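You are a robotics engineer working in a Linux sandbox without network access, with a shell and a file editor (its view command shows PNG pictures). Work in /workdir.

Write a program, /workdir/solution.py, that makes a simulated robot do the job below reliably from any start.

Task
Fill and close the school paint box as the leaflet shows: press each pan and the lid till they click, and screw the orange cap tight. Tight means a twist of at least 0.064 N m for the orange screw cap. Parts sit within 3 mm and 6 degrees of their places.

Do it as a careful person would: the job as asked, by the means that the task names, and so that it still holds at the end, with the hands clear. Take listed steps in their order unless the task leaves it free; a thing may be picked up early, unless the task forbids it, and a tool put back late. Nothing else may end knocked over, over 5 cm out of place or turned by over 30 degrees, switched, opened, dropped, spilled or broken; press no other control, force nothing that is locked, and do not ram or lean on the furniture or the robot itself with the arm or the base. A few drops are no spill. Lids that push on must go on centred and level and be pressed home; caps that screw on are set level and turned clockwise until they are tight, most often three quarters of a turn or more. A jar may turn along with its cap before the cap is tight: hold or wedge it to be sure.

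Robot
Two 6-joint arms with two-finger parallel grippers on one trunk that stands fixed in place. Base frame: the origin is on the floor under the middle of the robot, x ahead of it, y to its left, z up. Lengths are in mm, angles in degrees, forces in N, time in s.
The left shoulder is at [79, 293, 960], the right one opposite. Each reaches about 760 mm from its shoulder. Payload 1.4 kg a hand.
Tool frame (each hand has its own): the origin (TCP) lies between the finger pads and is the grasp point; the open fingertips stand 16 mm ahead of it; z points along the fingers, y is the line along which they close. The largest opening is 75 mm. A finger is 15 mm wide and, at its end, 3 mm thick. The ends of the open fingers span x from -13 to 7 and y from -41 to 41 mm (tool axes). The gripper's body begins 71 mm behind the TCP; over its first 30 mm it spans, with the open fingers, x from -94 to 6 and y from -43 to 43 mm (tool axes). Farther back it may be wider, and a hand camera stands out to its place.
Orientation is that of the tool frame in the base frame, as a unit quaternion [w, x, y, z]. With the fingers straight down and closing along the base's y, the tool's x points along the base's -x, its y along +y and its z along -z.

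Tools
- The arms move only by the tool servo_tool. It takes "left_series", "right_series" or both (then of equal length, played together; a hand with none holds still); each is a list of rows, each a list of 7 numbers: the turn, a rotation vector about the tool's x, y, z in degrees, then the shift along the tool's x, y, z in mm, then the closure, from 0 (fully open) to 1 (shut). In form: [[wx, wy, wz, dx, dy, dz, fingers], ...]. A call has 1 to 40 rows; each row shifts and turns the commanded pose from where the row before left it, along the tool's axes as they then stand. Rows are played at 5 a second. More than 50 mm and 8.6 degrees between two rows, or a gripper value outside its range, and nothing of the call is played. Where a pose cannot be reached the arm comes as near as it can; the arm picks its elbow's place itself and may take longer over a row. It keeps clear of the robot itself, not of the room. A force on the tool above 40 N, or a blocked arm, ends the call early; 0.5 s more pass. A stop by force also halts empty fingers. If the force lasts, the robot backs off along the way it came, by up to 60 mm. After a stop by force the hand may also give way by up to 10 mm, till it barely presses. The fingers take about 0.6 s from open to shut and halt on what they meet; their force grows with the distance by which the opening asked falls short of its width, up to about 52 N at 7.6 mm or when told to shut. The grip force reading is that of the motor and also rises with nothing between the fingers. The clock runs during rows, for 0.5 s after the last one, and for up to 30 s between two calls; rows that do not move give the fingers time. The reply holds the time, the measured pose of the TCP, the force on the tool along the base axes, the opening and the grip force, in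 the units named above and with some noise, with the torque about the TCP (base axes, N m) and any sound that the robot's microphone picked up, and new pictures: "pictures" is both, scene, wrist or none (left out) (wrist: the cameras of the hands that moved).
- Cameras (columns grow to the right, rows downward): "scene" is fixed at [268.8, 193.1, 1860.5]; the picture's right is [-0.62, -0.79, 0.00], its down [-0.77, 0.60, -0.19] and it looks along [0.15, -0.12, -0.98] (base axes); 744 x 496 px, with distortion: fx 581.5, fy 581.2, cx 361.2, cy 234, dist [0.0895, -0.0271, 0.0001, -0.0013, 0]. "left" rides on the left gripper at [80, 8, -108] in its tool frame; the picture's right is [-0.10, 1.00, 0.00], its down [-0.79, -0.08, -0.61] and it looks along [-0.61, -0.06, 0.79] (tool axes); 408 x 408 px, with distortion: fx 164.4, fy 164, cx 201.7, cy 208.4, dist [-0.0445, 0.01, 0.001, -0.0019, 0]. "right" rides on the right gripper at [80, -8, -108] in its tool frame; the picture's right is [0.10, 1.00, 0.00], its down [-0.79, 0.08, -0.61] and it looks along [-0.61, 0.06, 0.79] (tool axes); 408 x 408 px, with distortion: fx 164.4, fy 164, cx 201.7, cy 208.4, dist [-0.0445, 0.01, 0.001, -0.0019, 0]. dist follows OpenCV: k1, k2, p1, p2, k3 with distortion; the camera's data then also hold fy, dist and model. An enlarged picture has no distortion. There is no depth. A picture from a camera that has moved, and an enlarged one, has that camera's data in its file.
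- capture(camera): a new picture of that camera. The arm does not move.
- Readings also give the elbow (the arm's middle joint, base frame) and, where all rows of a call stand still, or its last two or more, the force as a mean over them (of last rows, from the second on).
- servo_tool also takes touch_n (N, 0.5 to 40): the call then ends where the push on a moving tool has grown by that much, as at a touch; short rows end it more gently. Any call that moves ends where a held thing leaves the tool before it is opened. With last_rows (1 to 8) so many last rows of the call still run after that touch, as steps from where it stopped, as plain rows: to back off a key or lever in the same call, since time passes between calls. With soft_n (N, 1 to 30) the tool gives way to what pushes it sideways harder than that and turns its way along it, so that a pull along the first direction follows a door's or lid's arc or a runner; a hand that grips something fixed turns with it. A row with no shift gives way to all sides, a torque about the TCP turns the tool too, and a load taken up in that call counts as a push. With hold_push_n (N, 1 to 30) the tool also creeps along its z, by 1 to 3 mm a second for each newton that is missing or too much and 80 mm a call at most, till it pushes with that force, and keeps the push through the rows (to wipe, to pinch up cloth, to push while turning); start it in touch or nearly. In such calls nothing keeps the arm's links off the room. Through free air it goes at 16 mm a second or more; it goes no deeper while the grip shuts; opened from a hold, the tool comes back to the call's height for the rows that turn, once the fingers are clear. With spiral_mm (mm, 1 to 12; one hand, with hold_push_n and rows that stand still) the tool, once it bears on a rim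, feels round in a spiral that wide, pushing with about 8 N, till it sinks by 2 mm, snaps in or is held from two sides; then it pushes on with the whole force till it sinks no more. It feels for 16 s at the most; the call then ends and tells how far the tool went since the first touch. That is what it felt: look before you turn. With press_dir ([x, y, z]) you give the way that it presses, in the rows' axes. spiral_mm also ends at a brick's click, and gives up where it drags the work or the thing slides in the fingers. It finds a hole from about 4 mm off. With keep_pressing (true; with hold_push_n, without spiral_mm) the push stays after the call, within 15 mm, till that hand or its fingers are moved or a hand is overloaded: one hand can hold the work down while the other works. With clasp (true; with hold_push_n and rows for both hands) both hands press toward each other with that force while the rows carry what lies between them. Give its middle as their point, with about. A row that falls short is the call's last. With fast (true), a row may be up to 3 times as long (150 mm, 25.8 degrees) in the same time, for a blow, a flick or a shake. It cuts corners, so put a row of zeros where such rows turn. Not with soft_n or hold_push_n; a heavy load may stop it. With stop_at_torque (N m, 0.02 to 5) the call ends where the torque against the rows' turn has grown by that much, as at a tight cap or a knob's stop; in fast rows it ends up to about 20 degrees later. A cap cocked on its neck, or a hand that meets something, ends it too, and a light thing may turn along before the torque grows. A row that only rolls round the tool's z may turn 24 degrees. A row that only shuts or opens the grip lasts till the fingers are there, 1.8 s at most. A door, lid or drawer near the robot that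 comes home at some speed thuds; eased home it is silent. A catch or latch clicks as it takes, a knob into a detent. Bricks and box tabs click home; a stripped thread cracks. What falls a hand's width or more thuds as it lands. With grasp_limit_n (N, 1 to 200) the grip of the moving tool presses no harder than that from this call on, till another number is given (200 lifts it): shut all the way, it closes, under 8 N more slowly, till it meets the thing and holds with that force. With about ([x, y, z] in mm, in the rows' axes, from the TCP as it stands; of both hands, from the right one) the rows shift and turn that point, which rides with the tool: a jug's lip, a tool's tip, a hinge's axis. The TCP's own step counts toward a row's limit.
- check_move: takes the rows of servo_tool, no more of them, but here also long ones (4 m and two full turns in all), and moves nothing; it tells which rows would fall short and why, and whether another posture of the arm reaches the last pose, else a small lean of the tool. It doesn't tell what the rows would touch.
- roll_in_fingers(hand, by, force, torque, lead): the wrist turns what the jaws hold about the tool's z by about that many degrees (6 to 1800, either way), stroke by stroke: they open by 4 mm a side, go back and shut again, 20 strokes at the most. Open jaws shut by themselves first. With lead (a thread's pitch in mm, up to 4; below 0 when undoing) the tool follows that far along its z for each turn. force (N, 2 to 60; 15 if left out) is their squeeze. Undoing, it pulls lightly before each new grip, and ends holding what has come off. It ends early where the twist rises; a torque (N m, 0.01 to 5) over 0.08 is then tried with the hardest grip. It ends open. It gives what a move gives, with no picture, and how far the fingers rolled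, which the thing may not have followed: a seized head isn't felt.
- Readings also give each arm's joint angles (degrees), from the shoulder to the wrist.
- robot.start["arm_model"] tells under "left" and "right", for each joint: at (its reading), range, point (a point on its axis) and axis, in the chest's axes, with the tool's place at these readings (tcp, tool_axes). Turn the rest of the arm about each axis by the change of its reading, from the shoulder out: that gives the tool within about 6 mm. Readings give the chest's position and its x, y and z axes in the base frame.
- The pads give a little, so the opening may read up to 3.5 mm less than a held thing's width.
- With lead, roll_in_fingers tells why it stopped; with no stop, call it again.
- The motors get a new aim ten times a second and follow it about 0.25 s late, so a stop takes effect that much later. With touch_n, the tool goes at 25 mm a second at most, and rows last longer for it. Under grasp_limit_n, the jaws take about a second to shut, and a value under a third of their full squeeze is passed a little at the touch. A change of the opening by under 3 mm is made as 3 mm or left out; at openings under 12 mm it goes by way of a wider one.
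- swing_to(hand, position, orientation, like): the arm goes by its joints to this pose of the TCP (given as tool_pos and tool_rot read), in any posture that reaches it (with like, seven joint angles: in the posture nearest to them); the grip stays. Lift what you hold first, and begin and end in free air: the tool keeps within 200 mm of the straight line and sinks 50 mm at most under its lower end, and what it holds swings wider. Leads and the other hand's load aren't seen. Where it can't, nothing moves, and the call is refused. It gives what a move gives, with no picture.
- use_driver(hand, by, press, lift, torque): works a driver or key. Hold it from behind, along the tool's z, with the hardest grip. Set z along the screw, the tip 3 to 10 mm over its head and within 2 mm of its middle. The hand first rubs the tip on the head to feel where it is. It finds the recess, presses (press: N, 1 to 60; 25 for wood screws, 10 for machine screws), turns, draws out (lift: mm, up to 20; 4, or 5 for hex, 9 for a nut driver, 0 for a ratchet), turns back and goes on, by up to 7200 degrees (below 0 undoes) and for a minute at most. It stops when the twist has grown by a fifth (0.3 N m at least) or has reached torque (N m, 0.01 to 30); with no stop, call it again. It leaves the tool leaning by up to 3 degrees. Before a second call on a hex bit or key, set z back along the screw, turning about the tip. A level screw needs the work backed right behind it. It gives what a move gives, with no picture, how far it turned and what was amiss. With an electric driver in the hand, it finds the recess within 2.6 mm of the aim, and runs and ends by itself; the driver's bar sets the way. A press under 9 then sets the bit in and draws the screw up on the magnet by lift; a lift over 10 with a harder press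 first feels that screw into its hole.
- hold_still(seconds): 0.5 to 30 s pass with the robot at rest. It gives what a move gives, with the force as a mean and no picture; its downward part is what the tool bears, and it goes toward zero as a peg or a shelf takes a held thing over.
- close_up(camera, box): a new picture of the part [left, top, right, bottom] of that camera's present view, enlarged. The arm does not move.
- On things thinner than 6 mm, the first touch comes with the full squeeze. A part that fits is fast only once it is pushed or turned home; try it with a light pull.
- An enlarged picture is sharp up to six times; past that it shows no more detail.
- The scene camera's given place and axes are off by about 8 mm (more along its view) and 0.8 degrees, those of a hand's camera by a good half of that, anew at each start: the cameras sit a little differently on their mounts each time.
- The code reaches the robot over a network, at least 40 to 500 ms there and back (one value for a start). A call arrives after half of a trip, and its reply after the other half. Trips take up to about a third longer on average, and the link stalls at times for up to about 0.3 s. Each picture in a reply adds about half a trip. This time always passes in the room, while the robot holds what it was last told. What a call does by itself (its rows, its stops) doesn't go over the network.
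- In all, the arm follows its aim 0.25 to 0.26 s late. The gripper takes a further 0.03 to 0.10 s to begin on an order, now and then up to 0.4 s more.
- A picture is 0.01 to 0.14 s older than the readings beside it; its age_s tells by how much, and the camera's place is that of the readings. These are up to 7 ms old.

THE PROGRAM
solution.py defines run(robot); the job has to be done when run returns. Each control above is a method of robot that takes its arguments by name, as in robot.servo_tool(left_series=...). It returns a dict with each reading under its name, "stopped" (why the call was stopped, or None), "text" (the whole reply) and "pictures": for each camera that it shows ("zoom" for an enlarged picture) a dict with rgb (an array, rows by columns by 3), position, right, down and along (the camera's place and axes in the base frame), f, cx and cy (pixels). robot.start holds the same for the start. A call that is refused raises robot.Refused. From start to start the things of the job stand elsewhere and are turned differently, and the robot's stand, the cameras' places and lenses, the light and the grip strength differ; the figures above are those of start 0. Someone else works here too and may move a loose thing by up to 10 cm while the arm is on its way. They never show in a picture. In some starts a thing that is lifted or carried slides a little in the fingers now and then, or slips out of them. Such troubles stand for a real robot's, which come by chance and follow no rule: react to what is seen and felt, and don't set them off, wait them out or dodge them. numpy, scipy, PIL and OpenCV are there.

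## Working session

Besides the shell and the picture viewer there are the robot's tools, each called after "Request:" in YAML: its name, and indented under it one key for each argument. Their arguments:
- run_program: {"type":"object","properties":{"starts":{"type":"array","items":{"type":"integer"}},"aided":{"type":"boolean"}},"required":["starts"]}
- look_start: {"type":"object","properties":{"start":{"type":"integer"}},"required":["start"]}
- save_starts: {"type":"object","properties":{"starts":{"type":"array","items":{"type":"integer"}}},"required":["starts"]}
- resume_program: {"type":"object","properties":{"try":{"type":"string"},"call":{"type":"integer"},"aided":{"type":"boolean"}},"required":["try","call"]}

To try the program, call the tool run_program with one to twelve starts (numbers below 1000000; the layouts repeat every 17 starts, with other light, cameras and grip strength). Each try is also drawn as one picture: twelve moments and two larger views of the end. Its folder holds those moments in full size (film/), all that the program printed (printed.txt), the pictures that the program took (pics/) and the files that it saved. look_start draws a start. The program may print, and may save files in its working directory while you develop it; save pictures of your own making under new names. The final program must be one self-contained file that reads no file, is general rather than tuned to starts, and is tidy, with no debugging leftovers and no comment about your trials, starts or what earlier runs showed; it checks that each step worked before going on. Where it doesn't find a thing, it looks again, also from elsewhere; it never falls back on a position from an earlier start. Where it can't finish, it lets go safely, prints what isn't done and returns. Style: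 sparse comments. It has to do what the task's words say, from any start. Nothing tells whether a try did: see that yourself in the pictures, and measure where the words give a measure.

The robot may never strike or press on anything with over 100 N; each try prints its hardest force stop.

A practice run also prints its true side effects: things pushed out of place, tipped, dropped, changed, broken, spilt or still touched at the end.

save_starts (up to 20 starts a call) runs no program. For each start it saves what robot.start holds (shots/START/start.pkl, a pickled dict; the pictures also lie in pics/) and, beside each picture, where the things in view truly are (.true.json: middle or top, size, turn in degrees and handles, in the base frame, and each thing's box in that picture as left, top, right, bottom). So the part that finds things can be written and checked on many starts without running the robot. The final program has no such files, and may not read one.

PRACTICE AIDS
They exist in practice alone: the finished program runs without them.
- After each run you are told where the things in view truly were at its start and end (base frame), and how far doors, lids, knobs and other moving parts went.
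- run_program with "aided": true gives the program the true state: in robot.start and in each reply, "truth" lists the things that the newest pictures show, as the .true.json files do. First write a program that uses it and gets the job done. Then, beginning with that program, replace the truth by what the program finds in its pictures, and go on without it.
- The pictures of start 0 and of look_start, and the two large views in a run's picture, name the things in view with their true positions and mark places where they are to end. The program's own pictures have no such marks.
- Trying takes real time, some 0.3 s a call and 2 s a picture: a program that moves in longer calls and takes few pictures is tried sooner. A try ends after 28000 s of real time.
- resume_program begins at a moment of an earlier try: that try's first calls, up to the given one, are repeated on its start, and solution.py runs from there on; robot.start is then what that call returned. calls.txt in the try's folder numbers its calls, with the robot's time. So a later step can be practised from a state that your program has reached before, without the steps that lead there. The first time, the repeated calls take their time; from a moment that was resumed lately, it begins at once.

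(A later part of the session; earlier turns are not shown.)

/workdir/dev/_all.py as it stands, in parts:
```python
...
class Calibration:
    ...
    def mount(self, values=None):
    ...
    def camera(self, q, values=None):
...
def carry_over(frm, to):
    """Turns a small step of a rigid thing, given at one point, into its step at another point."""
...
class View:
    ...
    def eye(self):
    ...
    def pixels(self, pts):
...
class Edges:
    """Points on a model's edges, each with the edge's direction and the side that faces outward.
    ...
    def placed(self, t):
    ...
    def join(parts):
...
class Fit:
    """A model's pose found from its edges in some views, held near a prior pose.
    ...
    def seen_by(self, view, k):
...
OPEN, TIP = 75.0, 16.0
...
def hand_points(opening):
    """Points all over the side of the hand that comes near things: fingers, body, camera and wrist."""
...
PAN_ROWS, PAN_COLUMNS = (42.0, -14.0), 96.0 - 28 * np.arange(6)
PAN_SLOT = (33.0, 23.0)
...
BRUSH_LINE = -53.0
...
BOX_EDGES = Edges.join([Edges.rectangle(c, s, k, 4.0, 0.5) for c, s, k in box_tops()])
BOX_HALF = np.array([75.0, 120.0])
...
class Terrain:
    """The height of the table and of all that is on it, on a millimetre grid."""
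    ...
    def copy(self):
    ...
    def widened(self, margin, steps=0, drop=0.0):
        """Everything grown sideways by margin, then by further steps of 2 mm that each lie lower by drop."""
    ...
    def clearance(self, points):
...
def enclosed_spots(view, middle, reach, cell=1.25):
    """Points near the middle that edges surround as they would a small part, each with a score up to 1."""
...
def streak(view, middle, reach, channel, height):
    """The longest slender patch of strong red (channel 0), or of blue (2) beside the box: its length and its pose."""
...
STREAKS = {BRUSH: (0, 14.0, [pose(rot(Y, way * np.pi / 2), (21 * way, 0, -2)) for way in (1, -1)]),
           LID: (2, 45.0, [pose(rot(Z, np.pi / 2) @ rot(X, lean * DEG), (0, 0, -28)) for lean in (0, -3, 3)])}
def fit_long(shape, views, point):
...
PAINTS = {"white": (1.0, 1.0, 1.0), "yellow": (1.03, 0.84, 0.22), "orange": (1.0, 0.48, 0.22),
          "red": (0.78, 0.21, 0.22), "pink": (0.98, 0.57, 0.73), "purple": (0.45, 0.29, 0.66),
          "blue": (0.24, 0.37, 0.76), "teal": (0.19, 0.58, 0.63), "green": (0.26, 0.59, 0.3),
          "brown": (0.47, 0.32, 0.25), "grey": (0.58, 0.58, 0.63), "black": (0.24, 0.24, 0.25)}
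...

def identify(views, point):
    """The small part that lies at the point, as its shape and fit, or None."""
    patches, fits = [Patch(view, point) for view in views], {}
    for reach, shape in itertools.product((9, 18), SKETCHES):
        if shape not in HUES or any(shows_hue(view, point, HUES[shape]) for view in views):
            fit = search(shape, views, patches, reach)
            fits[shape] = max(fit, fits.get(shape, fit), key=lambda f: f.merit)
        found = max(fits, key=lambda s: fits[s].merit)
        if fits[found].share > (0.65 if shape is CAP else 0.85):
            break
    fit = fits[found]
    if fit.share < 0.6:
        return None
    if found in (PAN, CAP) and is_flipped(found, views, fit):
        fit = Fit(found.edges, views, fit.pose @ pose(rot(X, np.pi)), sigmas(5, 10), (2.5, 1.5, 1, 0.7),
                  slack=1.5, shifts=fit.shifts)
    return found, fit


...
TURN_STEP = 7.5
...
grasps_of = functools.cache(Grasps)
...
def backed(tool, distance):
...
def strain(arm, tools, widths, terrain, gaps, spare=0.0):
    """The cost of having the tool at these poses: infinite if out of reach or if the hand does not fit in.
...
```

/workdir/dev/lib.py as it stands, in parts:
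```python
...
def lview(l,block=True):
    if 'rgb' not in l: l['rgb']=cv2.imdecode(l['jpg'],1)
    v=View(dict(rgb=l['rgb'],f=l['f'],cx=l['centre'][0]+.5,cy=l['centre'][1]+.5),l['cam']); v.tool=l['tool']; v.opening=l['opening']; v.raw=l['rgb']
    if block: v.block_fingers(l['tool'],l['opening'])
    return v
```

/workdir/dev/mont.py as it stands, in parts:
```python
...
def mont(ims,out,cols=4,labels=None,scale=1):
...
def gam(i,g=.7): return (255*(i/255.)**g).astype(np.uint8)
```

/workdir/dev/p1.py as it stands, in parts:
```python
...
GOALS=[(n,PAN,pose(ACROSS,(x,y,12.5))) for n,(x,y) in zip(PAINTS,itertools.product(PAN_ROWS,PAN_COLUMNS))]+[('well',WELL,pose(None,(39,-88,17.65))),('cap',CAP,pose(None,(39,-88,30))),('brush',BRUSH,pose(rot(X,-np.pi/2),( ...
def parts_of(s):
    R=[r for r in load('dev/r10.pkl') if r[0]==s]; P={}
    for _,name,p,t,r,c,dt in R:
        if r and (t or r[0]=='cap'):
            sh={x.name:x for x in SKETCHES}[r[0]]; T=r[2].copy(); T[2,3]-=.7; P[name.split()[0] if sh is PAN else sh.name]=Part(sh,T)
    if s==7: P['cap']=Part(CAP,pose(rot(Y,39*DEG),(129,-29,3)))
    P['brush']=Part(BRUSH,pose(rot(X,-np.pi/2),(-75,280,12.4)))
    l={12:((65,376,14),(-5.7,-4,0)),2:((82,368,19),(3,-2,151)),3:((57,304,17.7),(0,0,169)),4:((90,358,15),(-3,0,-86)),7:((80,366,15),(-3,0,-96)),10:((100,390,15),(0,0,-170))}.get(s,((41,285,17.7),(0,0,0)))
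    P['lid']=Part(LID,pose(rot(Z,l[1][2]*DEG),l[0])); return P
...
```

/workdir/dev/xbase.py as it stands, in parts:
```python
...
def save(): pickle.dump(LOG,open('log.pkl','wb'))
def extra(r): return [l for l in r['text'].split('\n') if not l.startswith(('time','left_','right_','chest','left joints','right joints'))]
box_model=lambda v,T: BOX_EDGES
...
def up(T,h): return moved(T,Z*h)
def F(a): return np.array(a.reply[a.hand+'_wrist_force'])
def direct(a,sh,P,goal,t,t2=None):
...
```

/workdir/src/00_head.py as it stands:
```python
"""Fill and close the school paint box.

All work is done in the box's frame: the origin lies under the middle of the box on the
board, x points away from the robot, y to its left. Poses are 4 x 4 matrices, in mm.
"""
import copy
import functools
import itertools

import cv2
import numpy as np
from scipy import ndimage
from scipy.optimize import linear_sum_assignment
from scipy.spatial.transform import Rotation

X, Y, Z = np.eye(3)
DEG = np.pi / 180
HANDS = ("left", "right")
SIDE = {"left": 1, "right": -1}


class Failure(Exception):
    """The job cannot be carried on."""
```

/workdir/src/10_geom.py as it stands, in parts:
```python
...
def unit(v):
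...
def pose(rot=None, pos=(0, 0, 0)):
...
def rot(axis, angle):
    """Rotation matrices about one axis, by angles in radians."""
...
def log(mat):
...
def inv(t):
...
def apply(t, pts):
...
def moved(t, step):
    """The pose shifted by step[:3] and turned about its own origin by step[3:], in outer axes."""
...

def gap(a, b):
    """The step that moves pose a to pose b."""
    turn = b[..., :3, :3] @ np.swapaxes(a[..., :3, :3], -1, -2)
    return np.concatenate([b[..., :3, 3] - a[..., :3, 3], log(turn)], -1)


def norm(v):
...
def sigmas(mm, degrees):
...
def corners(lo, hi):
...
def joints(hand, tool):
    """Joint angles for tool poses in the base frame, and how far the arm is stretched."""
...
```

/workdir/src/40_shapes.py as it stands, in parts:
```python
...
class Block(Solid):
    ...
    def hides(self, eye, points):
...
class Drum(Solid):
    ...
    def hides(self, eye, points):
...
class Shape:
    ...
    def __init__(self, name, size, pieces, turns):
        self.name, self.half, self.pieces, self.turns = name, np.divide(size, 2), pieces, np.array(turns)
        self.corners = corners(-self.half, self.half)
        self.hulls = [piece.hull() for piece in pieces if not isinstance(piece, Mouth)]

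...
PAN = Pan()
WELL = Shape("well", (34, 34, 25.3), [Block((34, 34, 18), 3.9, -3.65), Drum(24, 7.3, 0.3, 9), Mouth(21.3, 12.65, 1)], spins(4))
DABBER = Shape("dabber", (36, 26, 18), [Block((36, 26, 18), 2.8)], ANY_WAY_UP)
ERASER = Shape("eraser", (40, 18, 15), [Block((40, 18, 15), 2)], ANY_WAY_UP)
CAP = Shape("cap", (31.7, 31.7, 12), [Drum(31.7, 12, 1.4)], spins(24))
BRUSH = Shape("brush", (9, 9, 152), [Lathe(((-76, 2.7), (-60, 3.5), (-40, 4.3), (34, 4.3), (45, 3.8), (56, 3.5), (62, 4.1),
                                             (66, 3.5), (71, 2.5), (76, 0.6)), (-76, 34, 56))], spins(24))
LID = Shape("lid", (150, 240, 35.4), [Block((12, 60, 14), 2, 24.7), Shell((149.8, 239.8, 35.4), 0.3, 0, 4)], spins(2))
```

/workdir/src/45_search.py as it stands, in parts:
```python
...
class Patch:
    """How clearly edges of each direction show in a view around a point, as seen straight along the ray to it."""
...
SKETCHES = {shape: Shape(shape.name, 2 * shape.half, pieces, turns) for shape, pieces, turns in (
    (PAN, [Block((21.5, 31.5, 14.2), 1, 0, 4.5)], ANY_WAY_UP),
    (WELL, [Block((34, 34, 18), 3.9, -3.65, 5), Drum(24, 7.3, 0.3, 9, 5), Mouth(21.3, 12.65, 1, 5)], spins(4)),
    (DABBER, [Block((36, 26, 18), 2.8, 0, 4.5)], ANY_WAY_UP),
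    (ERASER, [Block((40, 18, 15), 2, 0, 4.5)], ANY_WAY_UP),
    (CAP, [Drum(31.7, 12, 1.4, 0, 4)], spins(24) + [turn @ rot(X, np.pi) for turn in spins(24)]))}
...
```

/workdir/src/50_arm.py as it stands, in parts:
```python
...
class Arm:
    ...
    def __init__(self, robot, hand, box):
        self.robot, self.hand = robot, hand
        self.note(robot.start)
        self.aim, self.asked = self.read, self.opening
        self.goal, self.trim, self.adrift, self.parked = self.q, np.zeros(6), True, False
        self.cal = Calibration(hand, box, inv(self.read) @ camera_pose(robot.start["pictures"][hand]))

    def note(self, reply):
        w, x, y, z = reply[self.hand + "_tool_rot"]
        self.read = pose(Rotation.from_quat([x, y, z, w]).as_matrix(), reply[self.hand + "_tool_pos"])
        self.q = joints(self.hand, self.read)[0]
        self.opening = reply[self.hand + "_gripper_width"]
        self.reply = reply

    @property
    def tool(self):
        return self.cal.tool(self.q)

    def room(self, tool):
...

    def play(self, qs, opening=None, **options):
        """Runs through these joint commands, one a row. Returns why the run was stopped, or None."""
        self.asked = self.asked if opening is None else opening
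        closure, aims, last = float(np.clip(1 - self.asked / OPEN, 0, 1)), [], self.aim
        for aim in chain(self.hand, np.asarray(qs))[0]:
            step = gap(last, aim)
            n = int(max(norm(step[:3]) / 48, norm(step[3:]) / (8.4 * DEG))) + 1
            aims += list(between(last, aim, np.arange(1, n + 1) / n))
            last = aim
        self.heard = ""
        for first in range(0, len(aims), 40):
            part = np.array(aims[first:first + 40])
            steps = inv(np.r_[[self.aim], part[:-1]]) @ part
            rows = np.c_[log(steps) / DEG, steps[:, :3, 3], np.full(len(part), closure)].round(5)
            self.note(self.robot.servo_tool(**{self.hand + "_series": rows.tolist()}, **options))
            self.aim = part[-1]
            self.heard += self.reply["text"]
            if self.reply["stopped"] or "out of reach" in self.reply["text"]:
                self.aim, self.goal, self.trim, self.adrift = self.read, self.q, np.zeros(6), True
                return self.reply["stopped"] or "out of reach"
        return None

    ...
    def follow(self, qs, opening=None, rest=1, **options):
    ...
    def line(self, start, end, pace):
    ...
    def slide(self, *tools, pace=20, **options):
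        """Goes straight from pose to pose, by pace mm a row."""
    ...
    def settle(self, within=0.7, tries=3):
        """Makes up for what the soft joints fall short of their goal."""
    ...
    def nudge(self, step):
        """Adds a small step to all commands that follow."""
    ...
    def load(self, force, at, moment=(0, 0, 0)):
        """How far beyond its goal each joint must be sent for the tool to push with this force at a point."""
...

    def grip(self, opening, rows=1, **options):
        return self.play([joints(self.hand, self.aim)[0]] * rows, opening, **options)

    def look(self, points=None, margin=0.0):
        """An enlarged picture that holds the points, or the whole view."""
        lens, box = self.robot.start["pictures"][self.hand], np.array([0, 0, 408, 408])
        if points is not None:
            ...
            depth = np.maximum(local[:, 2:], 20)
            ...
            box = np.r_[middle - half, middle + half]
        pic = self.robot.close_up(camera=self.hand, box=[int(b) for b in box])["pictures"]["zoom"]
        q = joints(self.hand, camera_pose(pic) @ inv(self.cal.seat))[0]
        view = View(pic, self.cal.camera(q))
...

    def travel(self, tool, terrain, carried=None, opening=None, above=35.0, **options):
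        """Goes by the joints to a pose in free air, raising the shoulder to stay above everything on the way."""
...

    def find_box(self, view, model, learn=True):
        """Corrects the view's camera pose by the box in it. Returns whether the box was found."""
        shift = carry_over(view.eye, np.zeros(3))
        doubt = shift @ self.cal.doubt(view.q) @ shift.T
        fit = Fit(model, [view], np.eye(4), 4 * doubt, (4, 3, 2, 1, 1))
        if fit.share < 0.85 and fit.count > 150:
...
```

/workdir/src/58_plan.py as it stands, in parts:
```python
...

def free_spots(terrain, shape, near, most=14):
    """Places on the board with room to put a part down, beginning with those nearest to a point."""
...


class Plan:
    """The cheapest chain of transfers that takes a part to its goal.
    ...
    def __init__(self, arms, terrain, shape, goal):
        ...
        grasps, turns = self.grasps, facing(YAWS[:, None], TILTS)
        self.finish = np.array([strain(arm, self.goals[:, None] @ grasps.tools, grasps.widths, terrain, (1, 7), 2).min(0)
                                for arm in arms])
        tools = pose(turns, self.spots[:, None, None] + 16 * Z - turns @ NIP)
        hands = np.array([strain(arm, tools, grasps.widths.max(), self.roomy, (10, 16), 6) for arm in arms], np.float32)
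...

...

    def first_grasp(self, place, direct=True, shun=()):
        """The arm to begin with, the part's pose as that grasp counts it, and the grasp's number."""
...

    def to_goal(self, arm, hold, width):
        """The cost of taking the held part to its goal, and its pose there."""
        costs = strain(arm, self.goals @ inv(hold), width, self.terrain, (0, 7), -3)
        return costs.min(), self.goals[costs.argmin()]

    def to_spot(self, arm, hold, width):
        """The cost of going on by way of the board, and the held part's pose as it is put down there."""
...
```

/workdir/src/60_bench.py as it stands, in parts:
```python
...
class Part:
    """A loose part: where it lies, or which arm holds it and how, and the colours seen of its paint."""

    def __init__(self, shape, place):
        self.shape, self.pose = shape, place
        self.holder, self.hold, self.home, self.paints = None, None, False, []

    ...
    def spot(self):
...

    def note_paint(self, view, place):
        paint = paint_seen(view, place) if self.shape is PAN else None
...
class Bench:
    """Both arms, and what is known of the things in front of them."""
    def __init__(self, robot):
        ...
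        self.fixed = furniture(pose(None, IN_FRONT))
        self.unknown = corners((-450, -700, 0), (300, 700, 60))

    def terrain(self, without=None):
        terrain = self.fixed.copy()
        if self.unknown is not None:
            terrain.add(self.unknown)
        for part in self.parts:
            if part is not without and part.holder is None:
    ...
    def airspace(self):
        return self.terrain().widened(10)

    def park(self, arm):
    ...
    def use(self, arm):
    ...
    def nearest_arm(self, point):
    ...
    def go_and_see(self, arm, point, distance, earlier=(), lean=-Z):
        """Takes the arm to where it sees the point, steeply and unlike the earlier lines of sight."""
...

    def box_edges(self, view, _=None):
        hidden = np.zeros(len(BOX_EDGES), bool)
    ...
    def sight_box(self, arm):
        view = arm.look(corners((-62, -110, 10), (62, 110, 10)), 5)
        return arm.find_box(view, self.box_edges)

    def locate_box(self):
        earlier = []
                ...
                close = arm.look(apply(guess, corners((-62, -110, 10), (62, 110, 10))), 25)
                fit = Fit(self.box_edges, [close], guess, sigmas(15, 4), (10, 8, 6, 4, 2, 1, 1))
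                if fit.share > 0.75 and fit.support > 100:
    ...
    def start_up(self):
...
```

```bash
cd /workdir && python - <<'E'
s=open('/workdir/src/00_head.py').read()
s+='''

class Setback(Exception):
    """A step went wrong, but can be tried again."""
'''
s=s.replace("import copy\n","import collections\nimport copy\n")
open('/workdir/src/00_head.py','w').write(s)

s=open('/workdir/src/10_geom.py').read()
s=s.replace('''def gap(a, b):''','''def raised(t, height):
    return moved(t, height * Z)


def gap(a, b):''')
open('/workdir/src/10_geom.py','w').write(s)

s=open('/workdir/src/58_plan.py').read()
s=s.replace('''        self.finish = np.array([strain(arm, self.goals[:, None] @ grasps.tools, grasps.widths, terrain, (1, 7), 2).min(0)
                                for arm in arms])
''','''        tools = self.goals[:, None] @ grasps.tools
        self.finish = np.array([(strain(arm, tools, grasps.widths, terrain, (1, 7), 2) + slant(tools)).min(0) for arm in arms])
''')
s=s.replace('''        costs = strain(arm, self.goals @ inv(hold), width, self.terrain, (0, 7), -3)
''','''        tools = self.goals @ inv(hold)
        costs = strain(arm, tools + pose(0 * np.eye(3), Z) - pose(0 * np.eye(3)), width, self.terrain, (0, 7), -3) + slant(tools)
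''').replace("tools + pose(0 * np.eye(3), Z) - pose(0 * np.eye(3))","pose(None, Z) @ tools")
s=s.replace('''def free_spots(''','''def slant(tools):
    """The cost of fitting a part in with the hand leaning, when the camera sees the box at a flat angle."""
    return (np.arccos(np.clip(-tools[..., 2, 2], -1, 1)) / (30 * DEG)) ** 3


def free_spots(''')
open('/workdir/src/58_plan.py','w').write(s)

s=open('/workdir/src/45_search.py').read()
s+='''

def track(shape, view, place, spread, axis):
    """Finds a part near where it was, when it may have shifted, and turned a little about an axis."""
    fits = [Fit(shape.edges, [view], place, spread, (4, 3, 2, 1, 0.7) if shape in SKETCHES else (9, 6, 4, 3, 2, 1))]
    if fits[0].share < 0.85:
        ways = rot(axis, np.arange(-24, 25, 6) * DEG) @ place[:3, :3]
        if shape in SKETCHES:
            scores, shifts = Patch(view, place[:3, 3]).scan(SKETCHES[shape], ways, 12)
            starts = [pose(ways[k], place[:3, 3] + shifts[k]) for k in np.argsort(-scores)[:2]]
        else:
            starts = pose(ways, place[:3, 3])
        fits += [Fit(shape.edges, [view], start, 2 * spread, (4, 3, 2, 1, 0.7), place) for start in starts]
    return max(fits, key=lambda fit: fit.merit)
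'''
open('/workdir/src/45_search.py','w').write(s)

s=open('/workdir/src/50_arm.py').read()
s=s.replace('''        self.robot, self.hand = robot, hand
''','''        self.robot, self.hand, self.clicks = robot, hand, 0
''')
s=s.replace('''        self.reply = reply
''','''        self.reply = reply
        self.listen(reply)

    def listen(self, reply):
        self.clicks += any(line.startswith("heard") and "snap" in line for line in reply["text"].splitlines())
''')
s=s.replace('''    def play(self, qs, opening=None, **options):
        """Runs through these joint commands, one a row. Returns why the run was stopped, or None."""''','''    def play(self, qs, opening=None, may_stop=False, **options):
        """Runs through these joint commands, one a row. If it may stop, returns why it did, or None."""''')
s=s.replace('''        self.heard = ""
''','').replace('''            self.heard += self.reply["text"]
            if self.reply["stopped"] or "out of reach" in self.reply["text"]:
                self.aim, self.goal, self.trim, self.adrift = self.read, self.q, np.zeros(6), True
                return self.reply["stopped"] or "out of reach"
''','''            stop = self.reply["stopped"] or ("out of reach" if "out of reach" in self.reply["text"] else None)
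            if stop:
                self.aim, self.goal, self.trim, self.adrift = self.read, self.q, np.zeros(6), True
                if may_stop:
                    return stop
                raise Setback(stop)
''')
s=s.replace('''        pic = self.robot.close_up(camera=self.hand, box=[int(b) for b in box])["pictures"]["zoom"]
''','''        reply = self.robot.close_up(camera=self.hand, box=[int(b) for b in box])
        self.listen(reply)
        pic = reply["pictures"]["zoom"]
''')
s=s.replace('''    def find_box(self, view, model, learn=True):
        """Corrects the view's camera pose by the box in it. Returns whether the box was found."""
''','''    def find_box(self, view, edges, learn=True):
        """Corrects the view's camera pose by the box's edges in it. Returns whether they were found."""
''')
s=s.replace("Fit(model, [view]","Fit(lambda *_: edges, [view]")
s=s.replace('''    def grip(self, opening''','''    def press(self, at, forces):
        """Pushes down at a point, harder and harder, until something clicks."""
        trim, clicks = self.trim, self.clicks
        for force in forces:
            self.trim = trim + self.load(-force * Z, at)
            if self.follow([self.goal], may_stop=True) or self.clicks > clicks:
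                break

    def wiggle_down(self, depth, radius, rows=14):
        """Sinks in small circles, so that the held part finds its opening."""
        tool, steps = self.cal.tool(self.goal), np.arange(1, rows + 1)
        radii = radius * np.minimum(1, (rows - steps) / 2)
        path = [moved(tool, (r * np.cos(1.6 * k), r * np.sin(1.6 * k), -depth * k / rows, 0, 0, 0.5 * DEG * r * np.sin(1.1 * k)))
                for k, r in zip(steps, radii)]
        self.follow(self.cal.joints(np.array(path))[0])

    def let_go(self, opening):
        """Takes the strain out of the arm, so that it drags nothing along, and opens the fingers."""
        self.goal = self.q
        self.trim = self.load(-1.5 * Z, self.tool[:3, 3])
        self.follow([self.goal], rest=0, may_stop=True)
        for _ in range(3):
            self.grip(opening, 2, may_stop=True)
            if self.opening > opening - 1.5:
                break
        self.trim = np.zeros(6)

    def rise(self, height):
        self.slide(backed(self.cal.tool(self.goal), height), pace=12)

    def grip(self, opening''')
open('/workdir/src/50_arm.py','w').write(s)

s=open('/workdir/src/60_bench.py').read()
a=s.index("    def box_edges("); b=s.index("    def locate_box(")
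s=s[:a]+'''    def landmarks(self, view):
        """The edges of the box and of the pans that have clicked into it, as far as no part hides them."""
        pans = [part for part in self.parts if part.home and part.shape is PAN]
        frames = BOX_EDGES
        for pan in pans:
            frames = frames[(abs(frames.points - pan.spot)[:, :2] > np.divide(PAN_SLOT, 2) + 0.5).any(1)]
        cakes = [PAN.edges(view, pan.pose).placed(pan.pose) for pan in pans]
        edges = Edges.join([frames] + [cake[cake.points[:, 2] > 17.5][::2] for cake in cakes])
        for part in self.parts:
            place = view.tool @ part.hold if part.holder is view.arm else part.pose
            if norm(place[:2, 3]) < 220:
                edges = edges[~part.shape.hides(place, view.eye, edges.points + 0.7 * unit(view.eye - edges.points))]
        return edges

    def sight_box(self, arm, middle=None, radius=0.0, learn=True):
        """A picture of the box or a part of it, with the camera's pose corrected by it if view.sure."""
        view = arm.look(corners((-62, -110, 10), (62, 110, 10)), 5) if middle is None else arm.look(middle, radius)
        view.sure = arm.find_box(view, self.landmarks(view), learn)
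        return view

'''+s[b:]
s=s.replace("Fit(self.box_edges, [close]","Fit(lambda *_: BOX_EDGES, [close]")
s=s.replace("        self.unknown = corners((-450, -700, 0), (300, 700, 60))\n","        self.ceiling = 60.0  # how high things that are not yet found may stand\n")
s=s.replace('''        if self.unknown is not None:
            terrain.add(self.unknown)
''','').replace('''        return self.terrain().widened(10)
''','''        terrain = self.terrain().widened(10)
        return Terrain(np.maximum(terrain.height, self.ceiling)) if self.missing() else terrain

    def missing(self):
        have = collections.Counter(part.shape for part in self.parts)
        return list((collections.Counter(step.shape for step in STEPS) - have).elements())
''')
s+='''
    def two_views(self, point, distance, radius):
        arm, earlier, views = self.nearest_arm(point), [], []
        for _ in range(2):
            earlier.append(self.go_and_see(arm, point, distance, earlier))
            views.append(arm.look(point, radius))
        return views

    def add(self, shape, views, fit):
        """Takes a part into the list, unless it is there already."""
        if any(norm(part.spot - fit.pose[:3, 3]) < 12 for part in self.parts):
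            return
        part = Part(shape, fit.pose)
        for k, view in enumerate(views):
            part.note_paint(view, fit.seen_by(view, k))
        if shape not in self.missing():
            twins = [other for other in self.parts if other.shape is shape and not other.home]
            if not twins:
                return
            self.parts.remove(min(twins, key=part.unlikeness))
        self.parts.append(part)

    def inspect(self, point):
        views = self.two_views(point, 210, 42)
        found = identify(views, point)
        if found:
            self.add(found[0], views, found[1])

    def explained(self, point):
        """Whether a known part, or the box, accounts for edges around this point."""
        inside = [abs(apply(inv(part.pose), [point])[0]) < part.shape.half + 9 for part in self.parts]
        return (abs(point[:2]) < BOX_HALF + 12).all() or any(flags.all() for flags in inside)

    def scan(self, points, least=0.35, earlier=()):
        """Looks at the table around these points, and inspects what it finds there until no part is missing."""
        tiles = []
        for point in points:
            arm = self.nearest_arm(point)
            self.go_and_see(arm, point, 300, earlier)
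            if norm(point) < 300:
                self.sight_box(arm)
            tiles.append((arm.look(point, 125), point))
        for view, _ in tiles:
            view.cam = view.arm.cal.camera(view.q)
        for shape in STREAKS:
            streaks = [streak(view, point, 150, *STREAKS[shape][:2]) for view, point in tiles if shape in self.missing()]
            for length, place in sorted(streaks, key=lambda found: -found[0])[:3]:
                if length and shape in self.missing():
                    radius = norm(shape.half) + 15
                    views = self.two_views(place[:3, 3], 2 * radius, radius)
                    fit = fit_long(shape, views, place[:3, 3])
                    if fit and fit.share > 0.55:
                        self.add(shape, views, fit)
        spots = [(score * (0.6 if point[0] < -232 else 1), point) for view, middle in tiles
                 for score, point in enclosed_spots(view, middle, 150) if -260 < point[0] < 165]
        queue = []
        for score, point in sorted(spots, key=lambda spot: -spot[0]):
            if score > least and not self.explained(point) and all(norm(point - other) > 24 for other in queue):
                queue.append(point)
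        count = len(self.missing())
        for point in sorted(queue[:count], key=lambda p: p[1]) + queue[count:count + 8]:
            if any(shape in SKETCHES for shape in self.missing()) and not self.explained(point):
                self.inspect(point)

    def survey(self):
        """Searches the whole table, each time from other places, until all parts are found."""
        for shift, least, earlier in ((0, 0.35, ()), (75, 0.25, [-Z]), (-40, 0.2, [unit(X - Z)])):
            if self.missing():
                rows = [y + shift for y in (380, 230, 80, -80, -230, -380)] + [-455] * (shift > 0)
                self.scan([np.array([x, y, 0.0]) for y in rows for x in (-145, 40)], least, earlier)
        if self.missing():
            raise Failure("not found: " + ", ".join(shape.name for shape in self.missing()))
        self.ceiling = 30.0

    def look_again(self, part):
        """Finds a part anew that is not, or may not be, as it was last seen."""
        self.parts.remove(part)
        point = part.spot * (1, 1, 0) + 6 * Z
        if part.shape in SKETCHES:
            self.inspect(point)
        for offsets in ([0 * X], [90 * Y, -90 * Y]):
            if self.missing():
                self.scan([point + offset for offset in offsets])
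        self.survey()

    def part_for(self, step):
        """The part that a step asks for. Pans are told apart by matching all their colours at once."""
        parts = [part for part in self.parts if part.shape is step.shape and not part.home]
        if step.shape is not PAN:
            return parts[0]
        names = list(PAINTS)[-len(parts):]
        costs = [[norm(np.median(part.paints, 0) - PAINTS[name]) ** 2 if part.paints else 0 for part in parts] for name in names]
        return parts[linear_sum_assignment(costs)[1][0]]
'''
s=s.replace('''    def note_paint(''','''    def unlikeness(self, other):
        return norm(np.median(self.paints, 0) - np.median(other.paints, 0)) if self.paints and other.paints else 0.3

    def note_paint(''')
open('/workdir/src/60_bench.py','w').write(s)
E
cat > src/57_steps.py <<'E'


# ---------------------------------------------------------------- the leaflet's steps

# goal: the part's pose in the box; depth: how far it goes into its place; grip: the squeeze that it is held with.
Step = collections.namedtuple("Step", "name shape goal depth grip")
ACROSS = rot(Z, np.pi / 2)
STEPS = [Step(colour + " pan", PAN, pose(ACROSS, (x, y, 12.5)), 5, 30)
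         for colour, (x, y) in zip(PAINTS, itertools.product(PAN_ROWS, PAN_COLUMNS))]
STEPS += [Step("water well", WELL, pose(None, (39, -88, 17.65)), 8, 25),
          Step("cap", CAP, pose(None, (39, -88, 30)), 6.5, 15),
          Step("brush", BRUSH, pose(rot(X, -np.pi / 2), (BRUSH_LINE, 28, 17.5)), 7, 15),
          Step("eraser", ERASER, pose(ACROSS, (-51, -88, 12.5)), 4, 15),
          Step("dabber", DABBER, pose(ACROSS, (-9, -88, 14)), 5, 8),
          Step("lid", LID, pose(None, (0, 0, 24)), 5.5, 50)]
CLICKING = (PAN, LID)
E
cat > src/70_job.py <<'E'


# ---------------------------------------------------------------- the job

def widest_opening(tool, width, terrain, gaps):
    fitting = [extra for extra in gaps if terrain.clearance(apply(tool, hand_points(width + extra))) > 0]
    return min(width + max(fitting, default=min(gaps)), OPEN)


class Job:
    def __init__(self, robot):
        self.bench, self.done = Bench(robot), []

    def carry_out(self):
        self.bench.start_up()
        self.bench.survey()
        for step in STEPS:
            self.fit_in(step)
            if step.shape is CAP:
                self.tighten(self.bench.part_for(step))
            self.done.append(step)

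    def fit_in(self, step):
        """Moves the step's part, one transfer at a time, until it is seen to sit in its place."""
        bench, failed = self.bench, []
        for _ in range(14):
            held = [part for part in bench.parts if part.holder]
            part = held[0] if held else bench.part_for(step)
            plan = Plan(bench.arms, bench.terrain(part), part.shape, step.goal)
            try:
                if not part.holder:
                    self.take(part, plan, step, failed)
                if self.deliver(part, plan, step):
                    return
            except Setback:
                self.recover(part)
        raise Failure(f"the {step.name} does not go in")

    def recover(self, part):
        for arm in self.bench.arms:
            if not arm.parked:
                if part.holder is arm and arm.opening < part.width - 7:
                    part.holder, part.pose = None, arm.tool @ part.hold
                if part.holder is not arm:
                    arm.grip(max(arm.asked, 30), may_stop=True)
                arm.slide(raised(arm.tool, 35), pace=12, may_stop=True)
        if not part.holder:
            self.bench.look_again(part)

    def take(self, part, plan, step, failed):
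        arm, place, number = plan.first_grasp(part.pose, part.shape is not PAN or bool(part.paints), failed)
        grasp, part.width = plan.grasps.tools[number], plan.grasps.widths[number]
        failed.append(place @ grasp)
        opening = widest_opening(place @ grasp, part.width, plan.roomy, (7, 10, 14))
        self.bench.use(arm).travel(backed(place @ grasp, 32), self.bench.airspace(), opening=opening)
        for height in (12, 0, 0):
            view = arm.look(apply(place, part.shape.corners), 12 if height else 6)
            fit = track(part.shape, view, place, sigmas((4, 4, 2.5), (2, 2, 5)), Z)
            if fit.share < 0.5:
                raise Setback("the part is not where it was")
            place = fit.pose
            part.note_paint(view, place)
            if norm(gap(arm.tool, place @ grasp)[:3]) > 1.2:
                arm.slide(backed(place @ grasp, height), pace=10)
                arm.settle()
        arm.grip(0, grasp_limit_n=step.grip)
        if abs(arm.opening - part.width + 1.5) > 4.5:
            arm.let_go(opening)
            raise Setback("the fingers missed the part")
        part.pose, part.holder, part.hold = place, arm, inv(arm.tool) @ place
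        arm.slide(raised(arm.cal.tool(arm.goal), 30), pace=12)
        self.check_hold(part)

    def check_hold(self, part):
        """Measures how the part sits between the fingers."""
        arm = part.holder
        view = arm.look(apply(arm.tool @ part.hold, part.shape.corners), 7)
        view.cam = arm.cal.mount()
        fit = track(part.shape, view, part.hold, sigmas((2.5, 1.5, 2.5), (2, 6, 2)), Y)
        if fit.share > 0.5:
            part.hold = fit.pose

    def deliver(self, part, plan, step):
        """Takes the held part to its goal, or else to a spot on the board. Returns whether it is home."""
        direct, goal = plan.to_goal(part.holder, part.hold, part.width)
        detour, place = plan.to_spot(part.holder, part.hold, part.width)
        if direct <= min(detour, 99) and part is self.bench.part_for(step) and (part.shape is not PAN or part.paints):
            return self.insert(part, plan, step, goal)
        self.put_down(part, plan, part.pose if place is None else place)
        return False

    def bring(self, part, place):
        carried = apply(part.hold, np.concatenate(part.shape.hulls + [part.shape.rim]))
        part.holder.travel(place @ inv(part.hold), self.bench.airspace(), carried, above=20)
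        self.check_hold(part)

    def release(self, part, terrain, gaps):
        arm = part.holder
        part.pose, part.holder = arm.tool @ part.hold, None
        arm.let_go(widest_opening(arm.tool, part.width, terrain, gaps))
        arm.rise(32)

    def put_down(self, part, plan, place):
        arm = part.holder
        self.bring(part, raised(place, 22))
        arm.slide(raised(place, 5) @ inv(part.hold), pace=10)
        arm.settle(1.5)
        arm.slide(raised(place, -3) @ inv(part.hold), pace=3)
        self.release(part, plan.roomy, (7, 10, 16))
        if np.sort(abs(part.pose[2, :3]))[1] > 0.12:
            self.bench.look_again(part)

    def offset(self, part, place, learn=True):
        """The step from where the held part is seen to be to the given pose."""
        arm = part.holder
        self.check_hold(part)
        view = self.bench.sight_box(arm, place[:3, 3], max(75, norm(part.shape.half)), learn)
        return gap(view.tool @ part.hold, place)

    def insert(self, part, plan, step, goal):
        arm, hover = part.holder, raised(goal, step.depth + 6)
        self.bring(part, raised(goal, 28))
        self.bench.sight_box(arm, goal[:3, 3], 110)
        clicks = arm.clicks
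        for radius in (1.2, 1.8, 2.4):
            if not np.isfinite(plan.to_goal(arm, part.hold, part.width)[0]):
                raise Setback("the part has slid in the fingers")
            self.line_up(part, hover)
            arm.wiggle_down(step.depth + 12, radius)
            miss = self.offset(part, goal, learn=False)
            if arm.clicks > clicks or (miss[2] > -0.55 * step.depth and norm(miss[:2]) < 2.5):
                break
            arm.slide(raised(arm.cal.tool(arm.goal), step.depth + 12), pace=6)
        else:
            raise Setback("the part does not enter its place")
        if part.shape in CLICKING and arm.clicks == clicks:
            arm.press(goal[:3, 3], (6, 12, 16, 19, 22, 25))
        self.release(part, plan.terrain, (3.5, 5, 7, 10))
        part.pose, part.home = goal, part.shape is not CAP
        return True

    def line_up(self, part, place):
        arm = part.holder
        arm.slide(place @ inv(part.hold), pace=10)
        arm.settle()
        for _ in range(4):
            miss = self.offset(part, place)
            if abs(miss[:2]).max() < 0.6 and abs(miss[2]) < 2 and abs(miss[3:]).max() * norm(part.shape.half) < 0.8:
                break
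            arm.nudge(0.7 * carry_over(place[:3, 3], arm.tool[:3, 3]) @ miss)
            arm.follow([arm.goal])

    def stroke_for(self, cap):
        """The arm and the tool poses, in clockwise order, with which the cap can be turned farthest at a time."""
        grasps, terrain, options = grasps_of(CAP), self.bench.terrain(cap).widened(1), []
        angles = -np.arange(48) * TURN_STEP * DEG
        tools = pose(rot(Z, angles), cap.spot - 2 * Z)[:, None] @ grasps.tools
        for arm in self.bench.arms:
            costs = strain(arm, tools, grasps.widths, terrain, (0, 9, 12), 2) + grasps.costs
            worst = costs
            for length in range(1, 19):
                worst = np.maximum(worst, np.roll(costs, -length, 0))
                first, grasp = np.unravel_index(worst.argmin(), worst.shape)
                options.append((worst.min() + 16 / length, arm, np.roll(tools[:, grasp], -first, 0)[:length + 1]))
        cost, arm, stroke = min(options, key=lambda option: option[0])
        if not np.isfinite(cost):
            raise Failure("no hand can turn the cap")
        return arm, pose(None, 2 * Z - cap.spot) @ stroke

    def tighten(self, cap):
        """Turns the cap stroke by stroke, with a light push, until it has sunk and resists."""
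        arm, stroke = self.stroke_for(cap)
        opening, turned, stops = 2 * CAP.half[0] + 9, 0.0, 0
        self.bench.use(arm).travel(pose(None, cap.spot + 25 * Z) @ stroke[0], self.bench.airspace(), opening=opening)
        while stops < 2:
            if turned > 1100 * DEG:
                raise Failure("the cap does not get tight")
            for _ in range(3):
                fit = track(CAP, arm.look(apply(cap.pose, CAP.corners), 8), cap.pose, sigmas((3, 3, 1.5), 1), Z)
                if fit.share > 0.5:
                    cap.pose = pose(None, fit.pose[:3, 3])
                if norm(gap(arm.tool, cap.pose @ stroke[0])[:3]) < 1:
                    break
                arm.slide(cap.pose @ stroke[0], pace=8)
                arm.settle()
            arm.grip(0, grasp_limit_n=24)
            start, commands = arm.tool, []
            for arm.goal in arm.cal.joints(cap.pose @ stroke)[0]:
                commands.append(arm.goal + arm.trim + arm.load(-4 * Z, cap.spot))
            arm.play(commands[:1] * 2)
            stop = arm.play(commands[1:] + commands[-1:] * 2, may_stop=True, stop_at_torque=0.16)
            angle = -gap(start, arm.tool)[5]
            turned, stops = turned + angle, stops + 1 if stop else 0
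            arm.let_go(opening)
            back = stroke[:max(round(angle / (TURN_STEP * DEG)), 1)][::-1]
            arm.follow(arm.cal.joints(cap.pose @ back)[0])
            arm.settle()
        arm.rise(32)
        cap.home = True

    def stand_clear(self):
        for arm in self.bench.arms:
            self.bench.park(arm)


def run(robot):
    job = Job(robot)
    try:
        job.carry_out()
    except (Failure, Setback, robot.Refused) as reason:
        print(f"Stopped: {reason}. Not done:", ", ".join(step.name for step in STEPS[len(job.done):]))
    job.stand_clear()
E
python - <<'E'
s=open('/workdir/src/40_shapes.py').read()
s=s.replace('''        self.hulls = [''','''        self.rim = np.concatenate([np.linspace(a, b, int(norm(a - b) / 15) + 2) for a, b in itertools.combinations(self.corners, 2)
                                   if np.sum(a != b) == 1])
        self.hulls = [''')
open('/workdir/src/40_shapes.py','w').write(s)
s=open('/workdir/src/70_job.py').read()
s=s.replace("np.concatenate(part.shape.hulls + [part.shape.rim])","part.shape.rim")
open('/workdir/src/70_job.py','w').write(s)
s=open('/workdir/src/60_bench.py').read()
s=s.replace("self.holder, self.hold, self.home, self.paints = None, None, False, []","self.holder, self.hold, self.width, self.home, self.paints = None, None, 0.0, False, []")
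open('/workdir/src/60_bench.py','w').write(s)
E
cat > dev/dbg.py <<'E'
import pickle,time,inspect as _insp,traceback
np.set_printoptions(precision=1,suppress=True,linewidth=200)
LOG=[]; OUT=open('trace.txt','w',buffering=1); JOB=[None]; CALLS=[0]; BRIEF=[]
def dg(s): return np.r_[s[:3],s[3:]/DEG]
def now(): return max(a.reply['time'] for a in JOB[0].bench.arms) if JOB[0] else 0
def P(*a): print(f'[{now():.0f}|{len(LOG)}]',*a,file=OUT)
def B(*a): P('**',*a); BRIEF.append(f'[{now():.0f}] '+' '.join(map(str,a)))
def tl(T): return round(np.arccos(np.clip(-T[2,2],-1,1))/DEG)
def wrap(owner,name,before=None,after=None):
    f=getattr(owner,name) if not isinstance(owner,dict) else owner[name]
    def g(*a,**k):
        if before: before(*a,**k)
        r=f(*a,**k)
        if after: after(r,*a,**k)
        return r
    if isinstance(owner,dict): owner[name]=g
    else: setattr(owner,name,g)
def callers():
    f=_insp.currentframe(); o=[]
    while f:
        if f.f_code.co_name not in('g','callers','<lambda>','_look','_play','_sb'): o.append(f.f_code.co_name)
        f=f.f_back
    return o
def _v(r,self,pic,cam): self.jpg=cv2.imencode('.jpg',pic['rgb'][...,::-1],[1,95,cv2.IMWRITE_JPEG_SAMPLING_FACTOR,cv2.IMWRITE_JPEG_SAMPLING_FACTOR_444])[1]
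wrap(View,'__init__',after=_v)
def _look(v,self,*a,**k):
    v.log=dict(tag='<'.join(callers()[:2]),jpg=v.jpg,bgr=True,f=v.f,centre=v.centre,cam=v.cam,tool=v.tool,opening=v.opening,hand=self.hand,q=v.q,time=self.reply['time']); LOG.append(v.log)
wrap(Arm,'look',after=_look)
def _track(f,shape,v,place,*a):
    v.log.update(uv=v.pixels(shape.edges(v,f.pose).placed(f.pose).points)[0].astype('f4'),share=f.share,shape=shape.name,start=place,pose=f.pose,fcam=v.cam)
    P('   track',v.log['tag'],round(f.share,2),f.count,dg(gap(place,f.pose)),'open',v.opening)
wrap(globals(),'track',after=_track)
def _box(ok,self,v,edges,learn=True):
    v.log.update(uv=v.pixels(edges.points)[0].astype('f4'),share=v.fit.share,ok=ok,learn=learn,fcam=v.cam,info=v.fit.info)
    P('   box',self.hand[0],ok,round(v.fit.share,2),v.fit.count,dg(gap(np.eye(4),v.fit.pose)))
wrap(Arm,'find_box',after=_box)
def _id(r,views,point):
    for k,v in enumerate(views):
        v.log.update(spot=point)
        if r: T=r[1].seen_by(v,k); v.log.update(uv=v.pixels(r[0].edges(v,T).placed(T).points)[0].astype('f4'),share=r[1].share,shape=r[0].name,pose=r[1].pose)
    P('  identify',point,r and (r[0].name,round(r[1].share,2),r[1].pose[:3,3],180-tl(r[1].pose)))
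wrap(globals(),'identify',after=_id)
def _note(r,self,reply):
    ex=[l[:110] for l in reply['text'].split('\n') if l and not l.startswith(('time','left_','right_','chest','left joints','right joints'))]
    if JOB[0] and (reply.get('stopped') or any('heard' in e or 'reach' in e for e in ex)): (P if all('snap' in e or 'torque' in e for e in ex) else B)('  !!',self.hand,callers()[2:5],ex)
wrap(Arm,'note',after=_note)
def FM(a): return np.array(a.reply[a.hand+'_wrist_force']),np.array(a.reply[a.hand+'_moment'])*100
wrap(Job,'__init__',after=lambda r,s,robot:JOB.__setitem__(0,s))
wrap(Job,'fit_in',before=lambda s,step:P('=====',step.name,'cpu',round(time.process_time())))
wrap(Plan,'first_grasp',after=lambda r,s,place,*a:P('plan',r[0].hand,'at',place[:3,3],'w',s.grasps.widths[r[2]],'tilt',tl(r[1]@s.grasps.tools[r[2]]),'cost',round(s.cost,1),'g',s.grasps.tools[r[2]][:3,3]))
wrap(Job,'take',after=lambda r,s,part,*a:P(' taken',part.holder.opening,'paint',part.paints and (np.median(part.paints,0)*100).round()))
wrap(Job,'put_down',before=lambda s,part,plan,place:P(' put_down',place[:3,3],'tilt',tl(place@inv(part.hold)),'up',place[2,:3]))
wrap(Job,'insert',before=lambda s,part,plan,step,goal:P(' insert tilt',tl(goal@inv(part.hold))))
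wrap(Job,'offset',after=lambda r,s,part,*a,**k:P('  offset',dg(r),'F',FM(part.holder)[0]))
wrap(Arm,'press',after=lambda r,a,*x:P('  pressed clicks',a.clicks,*FM(a)))
wrap(Arm,'let_go',before=lambda a,o:P('  let_go',o,*FM(a)))
wrap(Bench,'look_again',before=lambda s,part:P(' look_again',part.shape.name,part.spot))
wrap(Bench,'scan',before=lambda s,pts,*a:P(' scan',len(pts),[x.name for x in s.missing()]))
wrap(Job,'stroke_for',after=lambda r,s,cap:P(' stroke',r[0].hand,len(r[1]),tl(r[1][0]),r[1][0][:3,3]))
def _sb(self,*a): Exception.__init__(self,*a); B('SETBACK',str(a[0])[:90],callers()[:4])
Setback.__init__=_sb
def save(**kw): pickle.dump(LOG,open('log.pkl','wb'))
_run=run
def run(robot):
    try: _run(robot)
    except Exception: B(traceback.format_exc()[-700:])
    finally:
        save(); print('\n'.join(BRIEF[:8])); print('done',len(JOB[0].done),'cpu',round(time.process_time()),'clicks',sum(a.clicks for a in JOB[0].bench.arms))
E
cat > dev/v5.py <<'E'
from lib import *
L=load(glob.glob('runs/'+sys.argv[1])[0]+'/log.pkl'); idx=[]
for a in sys.argv[2:]:
    idx+=list(range(*map(int,a.split(':')))) if ':' in a else [int(a)]
ims=[]
for i in idx:
    l=L[i]; im=gam(cv2.imdecode(l['jpg'],1)[...,::-1].copy())
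    for u in l.get('uv',[]):
        if abs(u).max()<2000: cv2.circle(im,tuple((u*16).round().astype(int).tolist()),12,(255,0,0),-1,cv2.LINE_AA,4)
    ims.append(im)
mont(ims,'pics/a.png',min(4,len(ims)),[f"{i} {L[i]['tag']} {L[i].get('share') or 0:.2f}" for i in idx])
E
python - <<'E'
s=open('/workdir/dev/lib.py').read()
s=s.replace("l['rgb']=cv2.imdecode(l['jpg'],1)\n","l['rgb']=cv2.imdecode(l['jpg'],1)[...,::-1 if l.get('bgr') else 1].copy()\n")
open('/workdir/dev/lib.py','w').write(s)
s=open('/workdir/dev/p1.py').read()
a=s.index("ACROSS="); b=s.index("def parts_of")
s=s[:a]+"GOALS=[(s.name.split()[0] if s.shape is PAN else s.shape.name,s.shape,s.goal) for s in STEPS]\n"+s[b:]
open('/workdir/dev/p1.py','w').write(s)
E
OMP_NUM_THREADS=1 python dev/p1.py 4 12 7 2; python dev/build.py dev/dbg.py
```

```text
pan 2268 15694 0.5; well 2240 17536 0.5; cap 720 6054 0.1; brush 816 9708 0.1; eraser 3402 25826 0.3; dabber 3652 29162 0.4; lid 262 2895 0.4; 4 [476. -10.]: | whi r22:38>G38(6.5) | yel r22:30>G30(6.3) | ora r22:28>G30(5.5) | red r32:28>G30(4.8) | pin r32:23>G23(4.2) | pur r32:15>G15(3.5) | blu r32:29>G30(4.7) | tea r32:25>G23(3.8) | gre r22:15>30(7.4) l32:7>G7(2.6) | bro r22:15>G15(4.0) | gre r32:8>G7(2.6) | bla r32:22>G23(4.7) | wel l34:39>45(11.7) r34:53>G38(5.4) | cap r32:0>G0(0.8) | bru l9:0>G0(0.4) | era l18:16>G22(2.9) | dab l36:37>37(6.4) r26:0>G0(0.9) | lid l12:22>G22(0.8)  n=21 t=11 elbow 149
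12 [575.  90.]: | whi r22:38>23(9.8) l22:30>G30(4.7) | yel r22:0>0(9.6) l22:30>G30(5.5) | ora l22:30>G30(6.0) | red l22:29>G30(5.9) | pin r22:0>0(11.1) l22:38>G38(6.9) | pur r22:8>7(11.4) l22:38>G38(7.0) | blu r22:8>7(7.3) l32:7>G7(2.6) | tea r32:22>15(7.8) l32:7>G7(2.6) | gre r22:1>0(7.3) l32:7>G7(2.8) | bro r32:37>30(9.0) l32:15>G15(3.0) | gre l22:37>G38(7.8) | bla r32:37>30(10.8) l32:22>G22(4.3) | wel l34:38>30(16.7) l34:38>G52(9.9) | cap l32:36>G38(3.7) | bru l9:7>G7(0.7) | era l40:23>G23(3.0) | dab l36:37>G30(5.6) | lid l60:38>G38(2.8)  n=28 t=14 elbow 136
7 [525.  90.]: | whi r32:32>45(8.2) l32:7>G7(2.7) | yel r22:0>0(7.1) l32:15>G15(2.9) | ora l22:22>G22(4.8) | red l32:44>G45(8.1) | pin r22:0>0(8.1) l32:22>G22(4.0) | pur r22:37>G38(8.1) | blu l22:30>G30(5.1) | tea r22:14>8(7.0) l32:0>G0(2.3) | gre r22:8>0(6.9) l32:0>G0(2.5) | bro r32:0>0(6.9) l32:7>G7(2.7) | gre l22:30>G30(6.0) | bla r22:30>G30(5.6) | wel r34:55>G30(7.1) | cap FAIL | bru l9:8>G8(0.4) | era l40:15>G15(2.2) | dab l36:22>G22(2.2) | lid l12:30>G30(1.7)  n=24 t=12 elbow 138
2 [576.  40.]: | whi r22:15>8(9.1) l22:30>G30(4.7) | yel r32:37>30(11.9) l22:30>G30(5.8) | ora r32:46>38(18.0) l22:38>G38(6.9) | red r22:45>38(13.8) l22:38>G38(7.0) | pin r22:45>G45(10.3) | pur r22:45>G45(8.8) | blu l32:37>G38(6.4) | tea r32:15>15(7.8) l32:15>G15(3.0) | gre r22:7>15(8.3) l32:15>G15(3.5) | bro r22:38>G38(8.2) | gre l22:37>G38(6.9) | bla r32:28>G45(10.2) | wel l34:7>8(9.9) r34:38>G38(6.1) | cap r32:37>G38(3.4) | bru l9:15>G15(1.2) | era l40:30>G30(4.3) | dab l36:38>G38(6.1) | lid l60:38>G38(4.5)  n=25 t=12 elbow 131
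1982 lines
```

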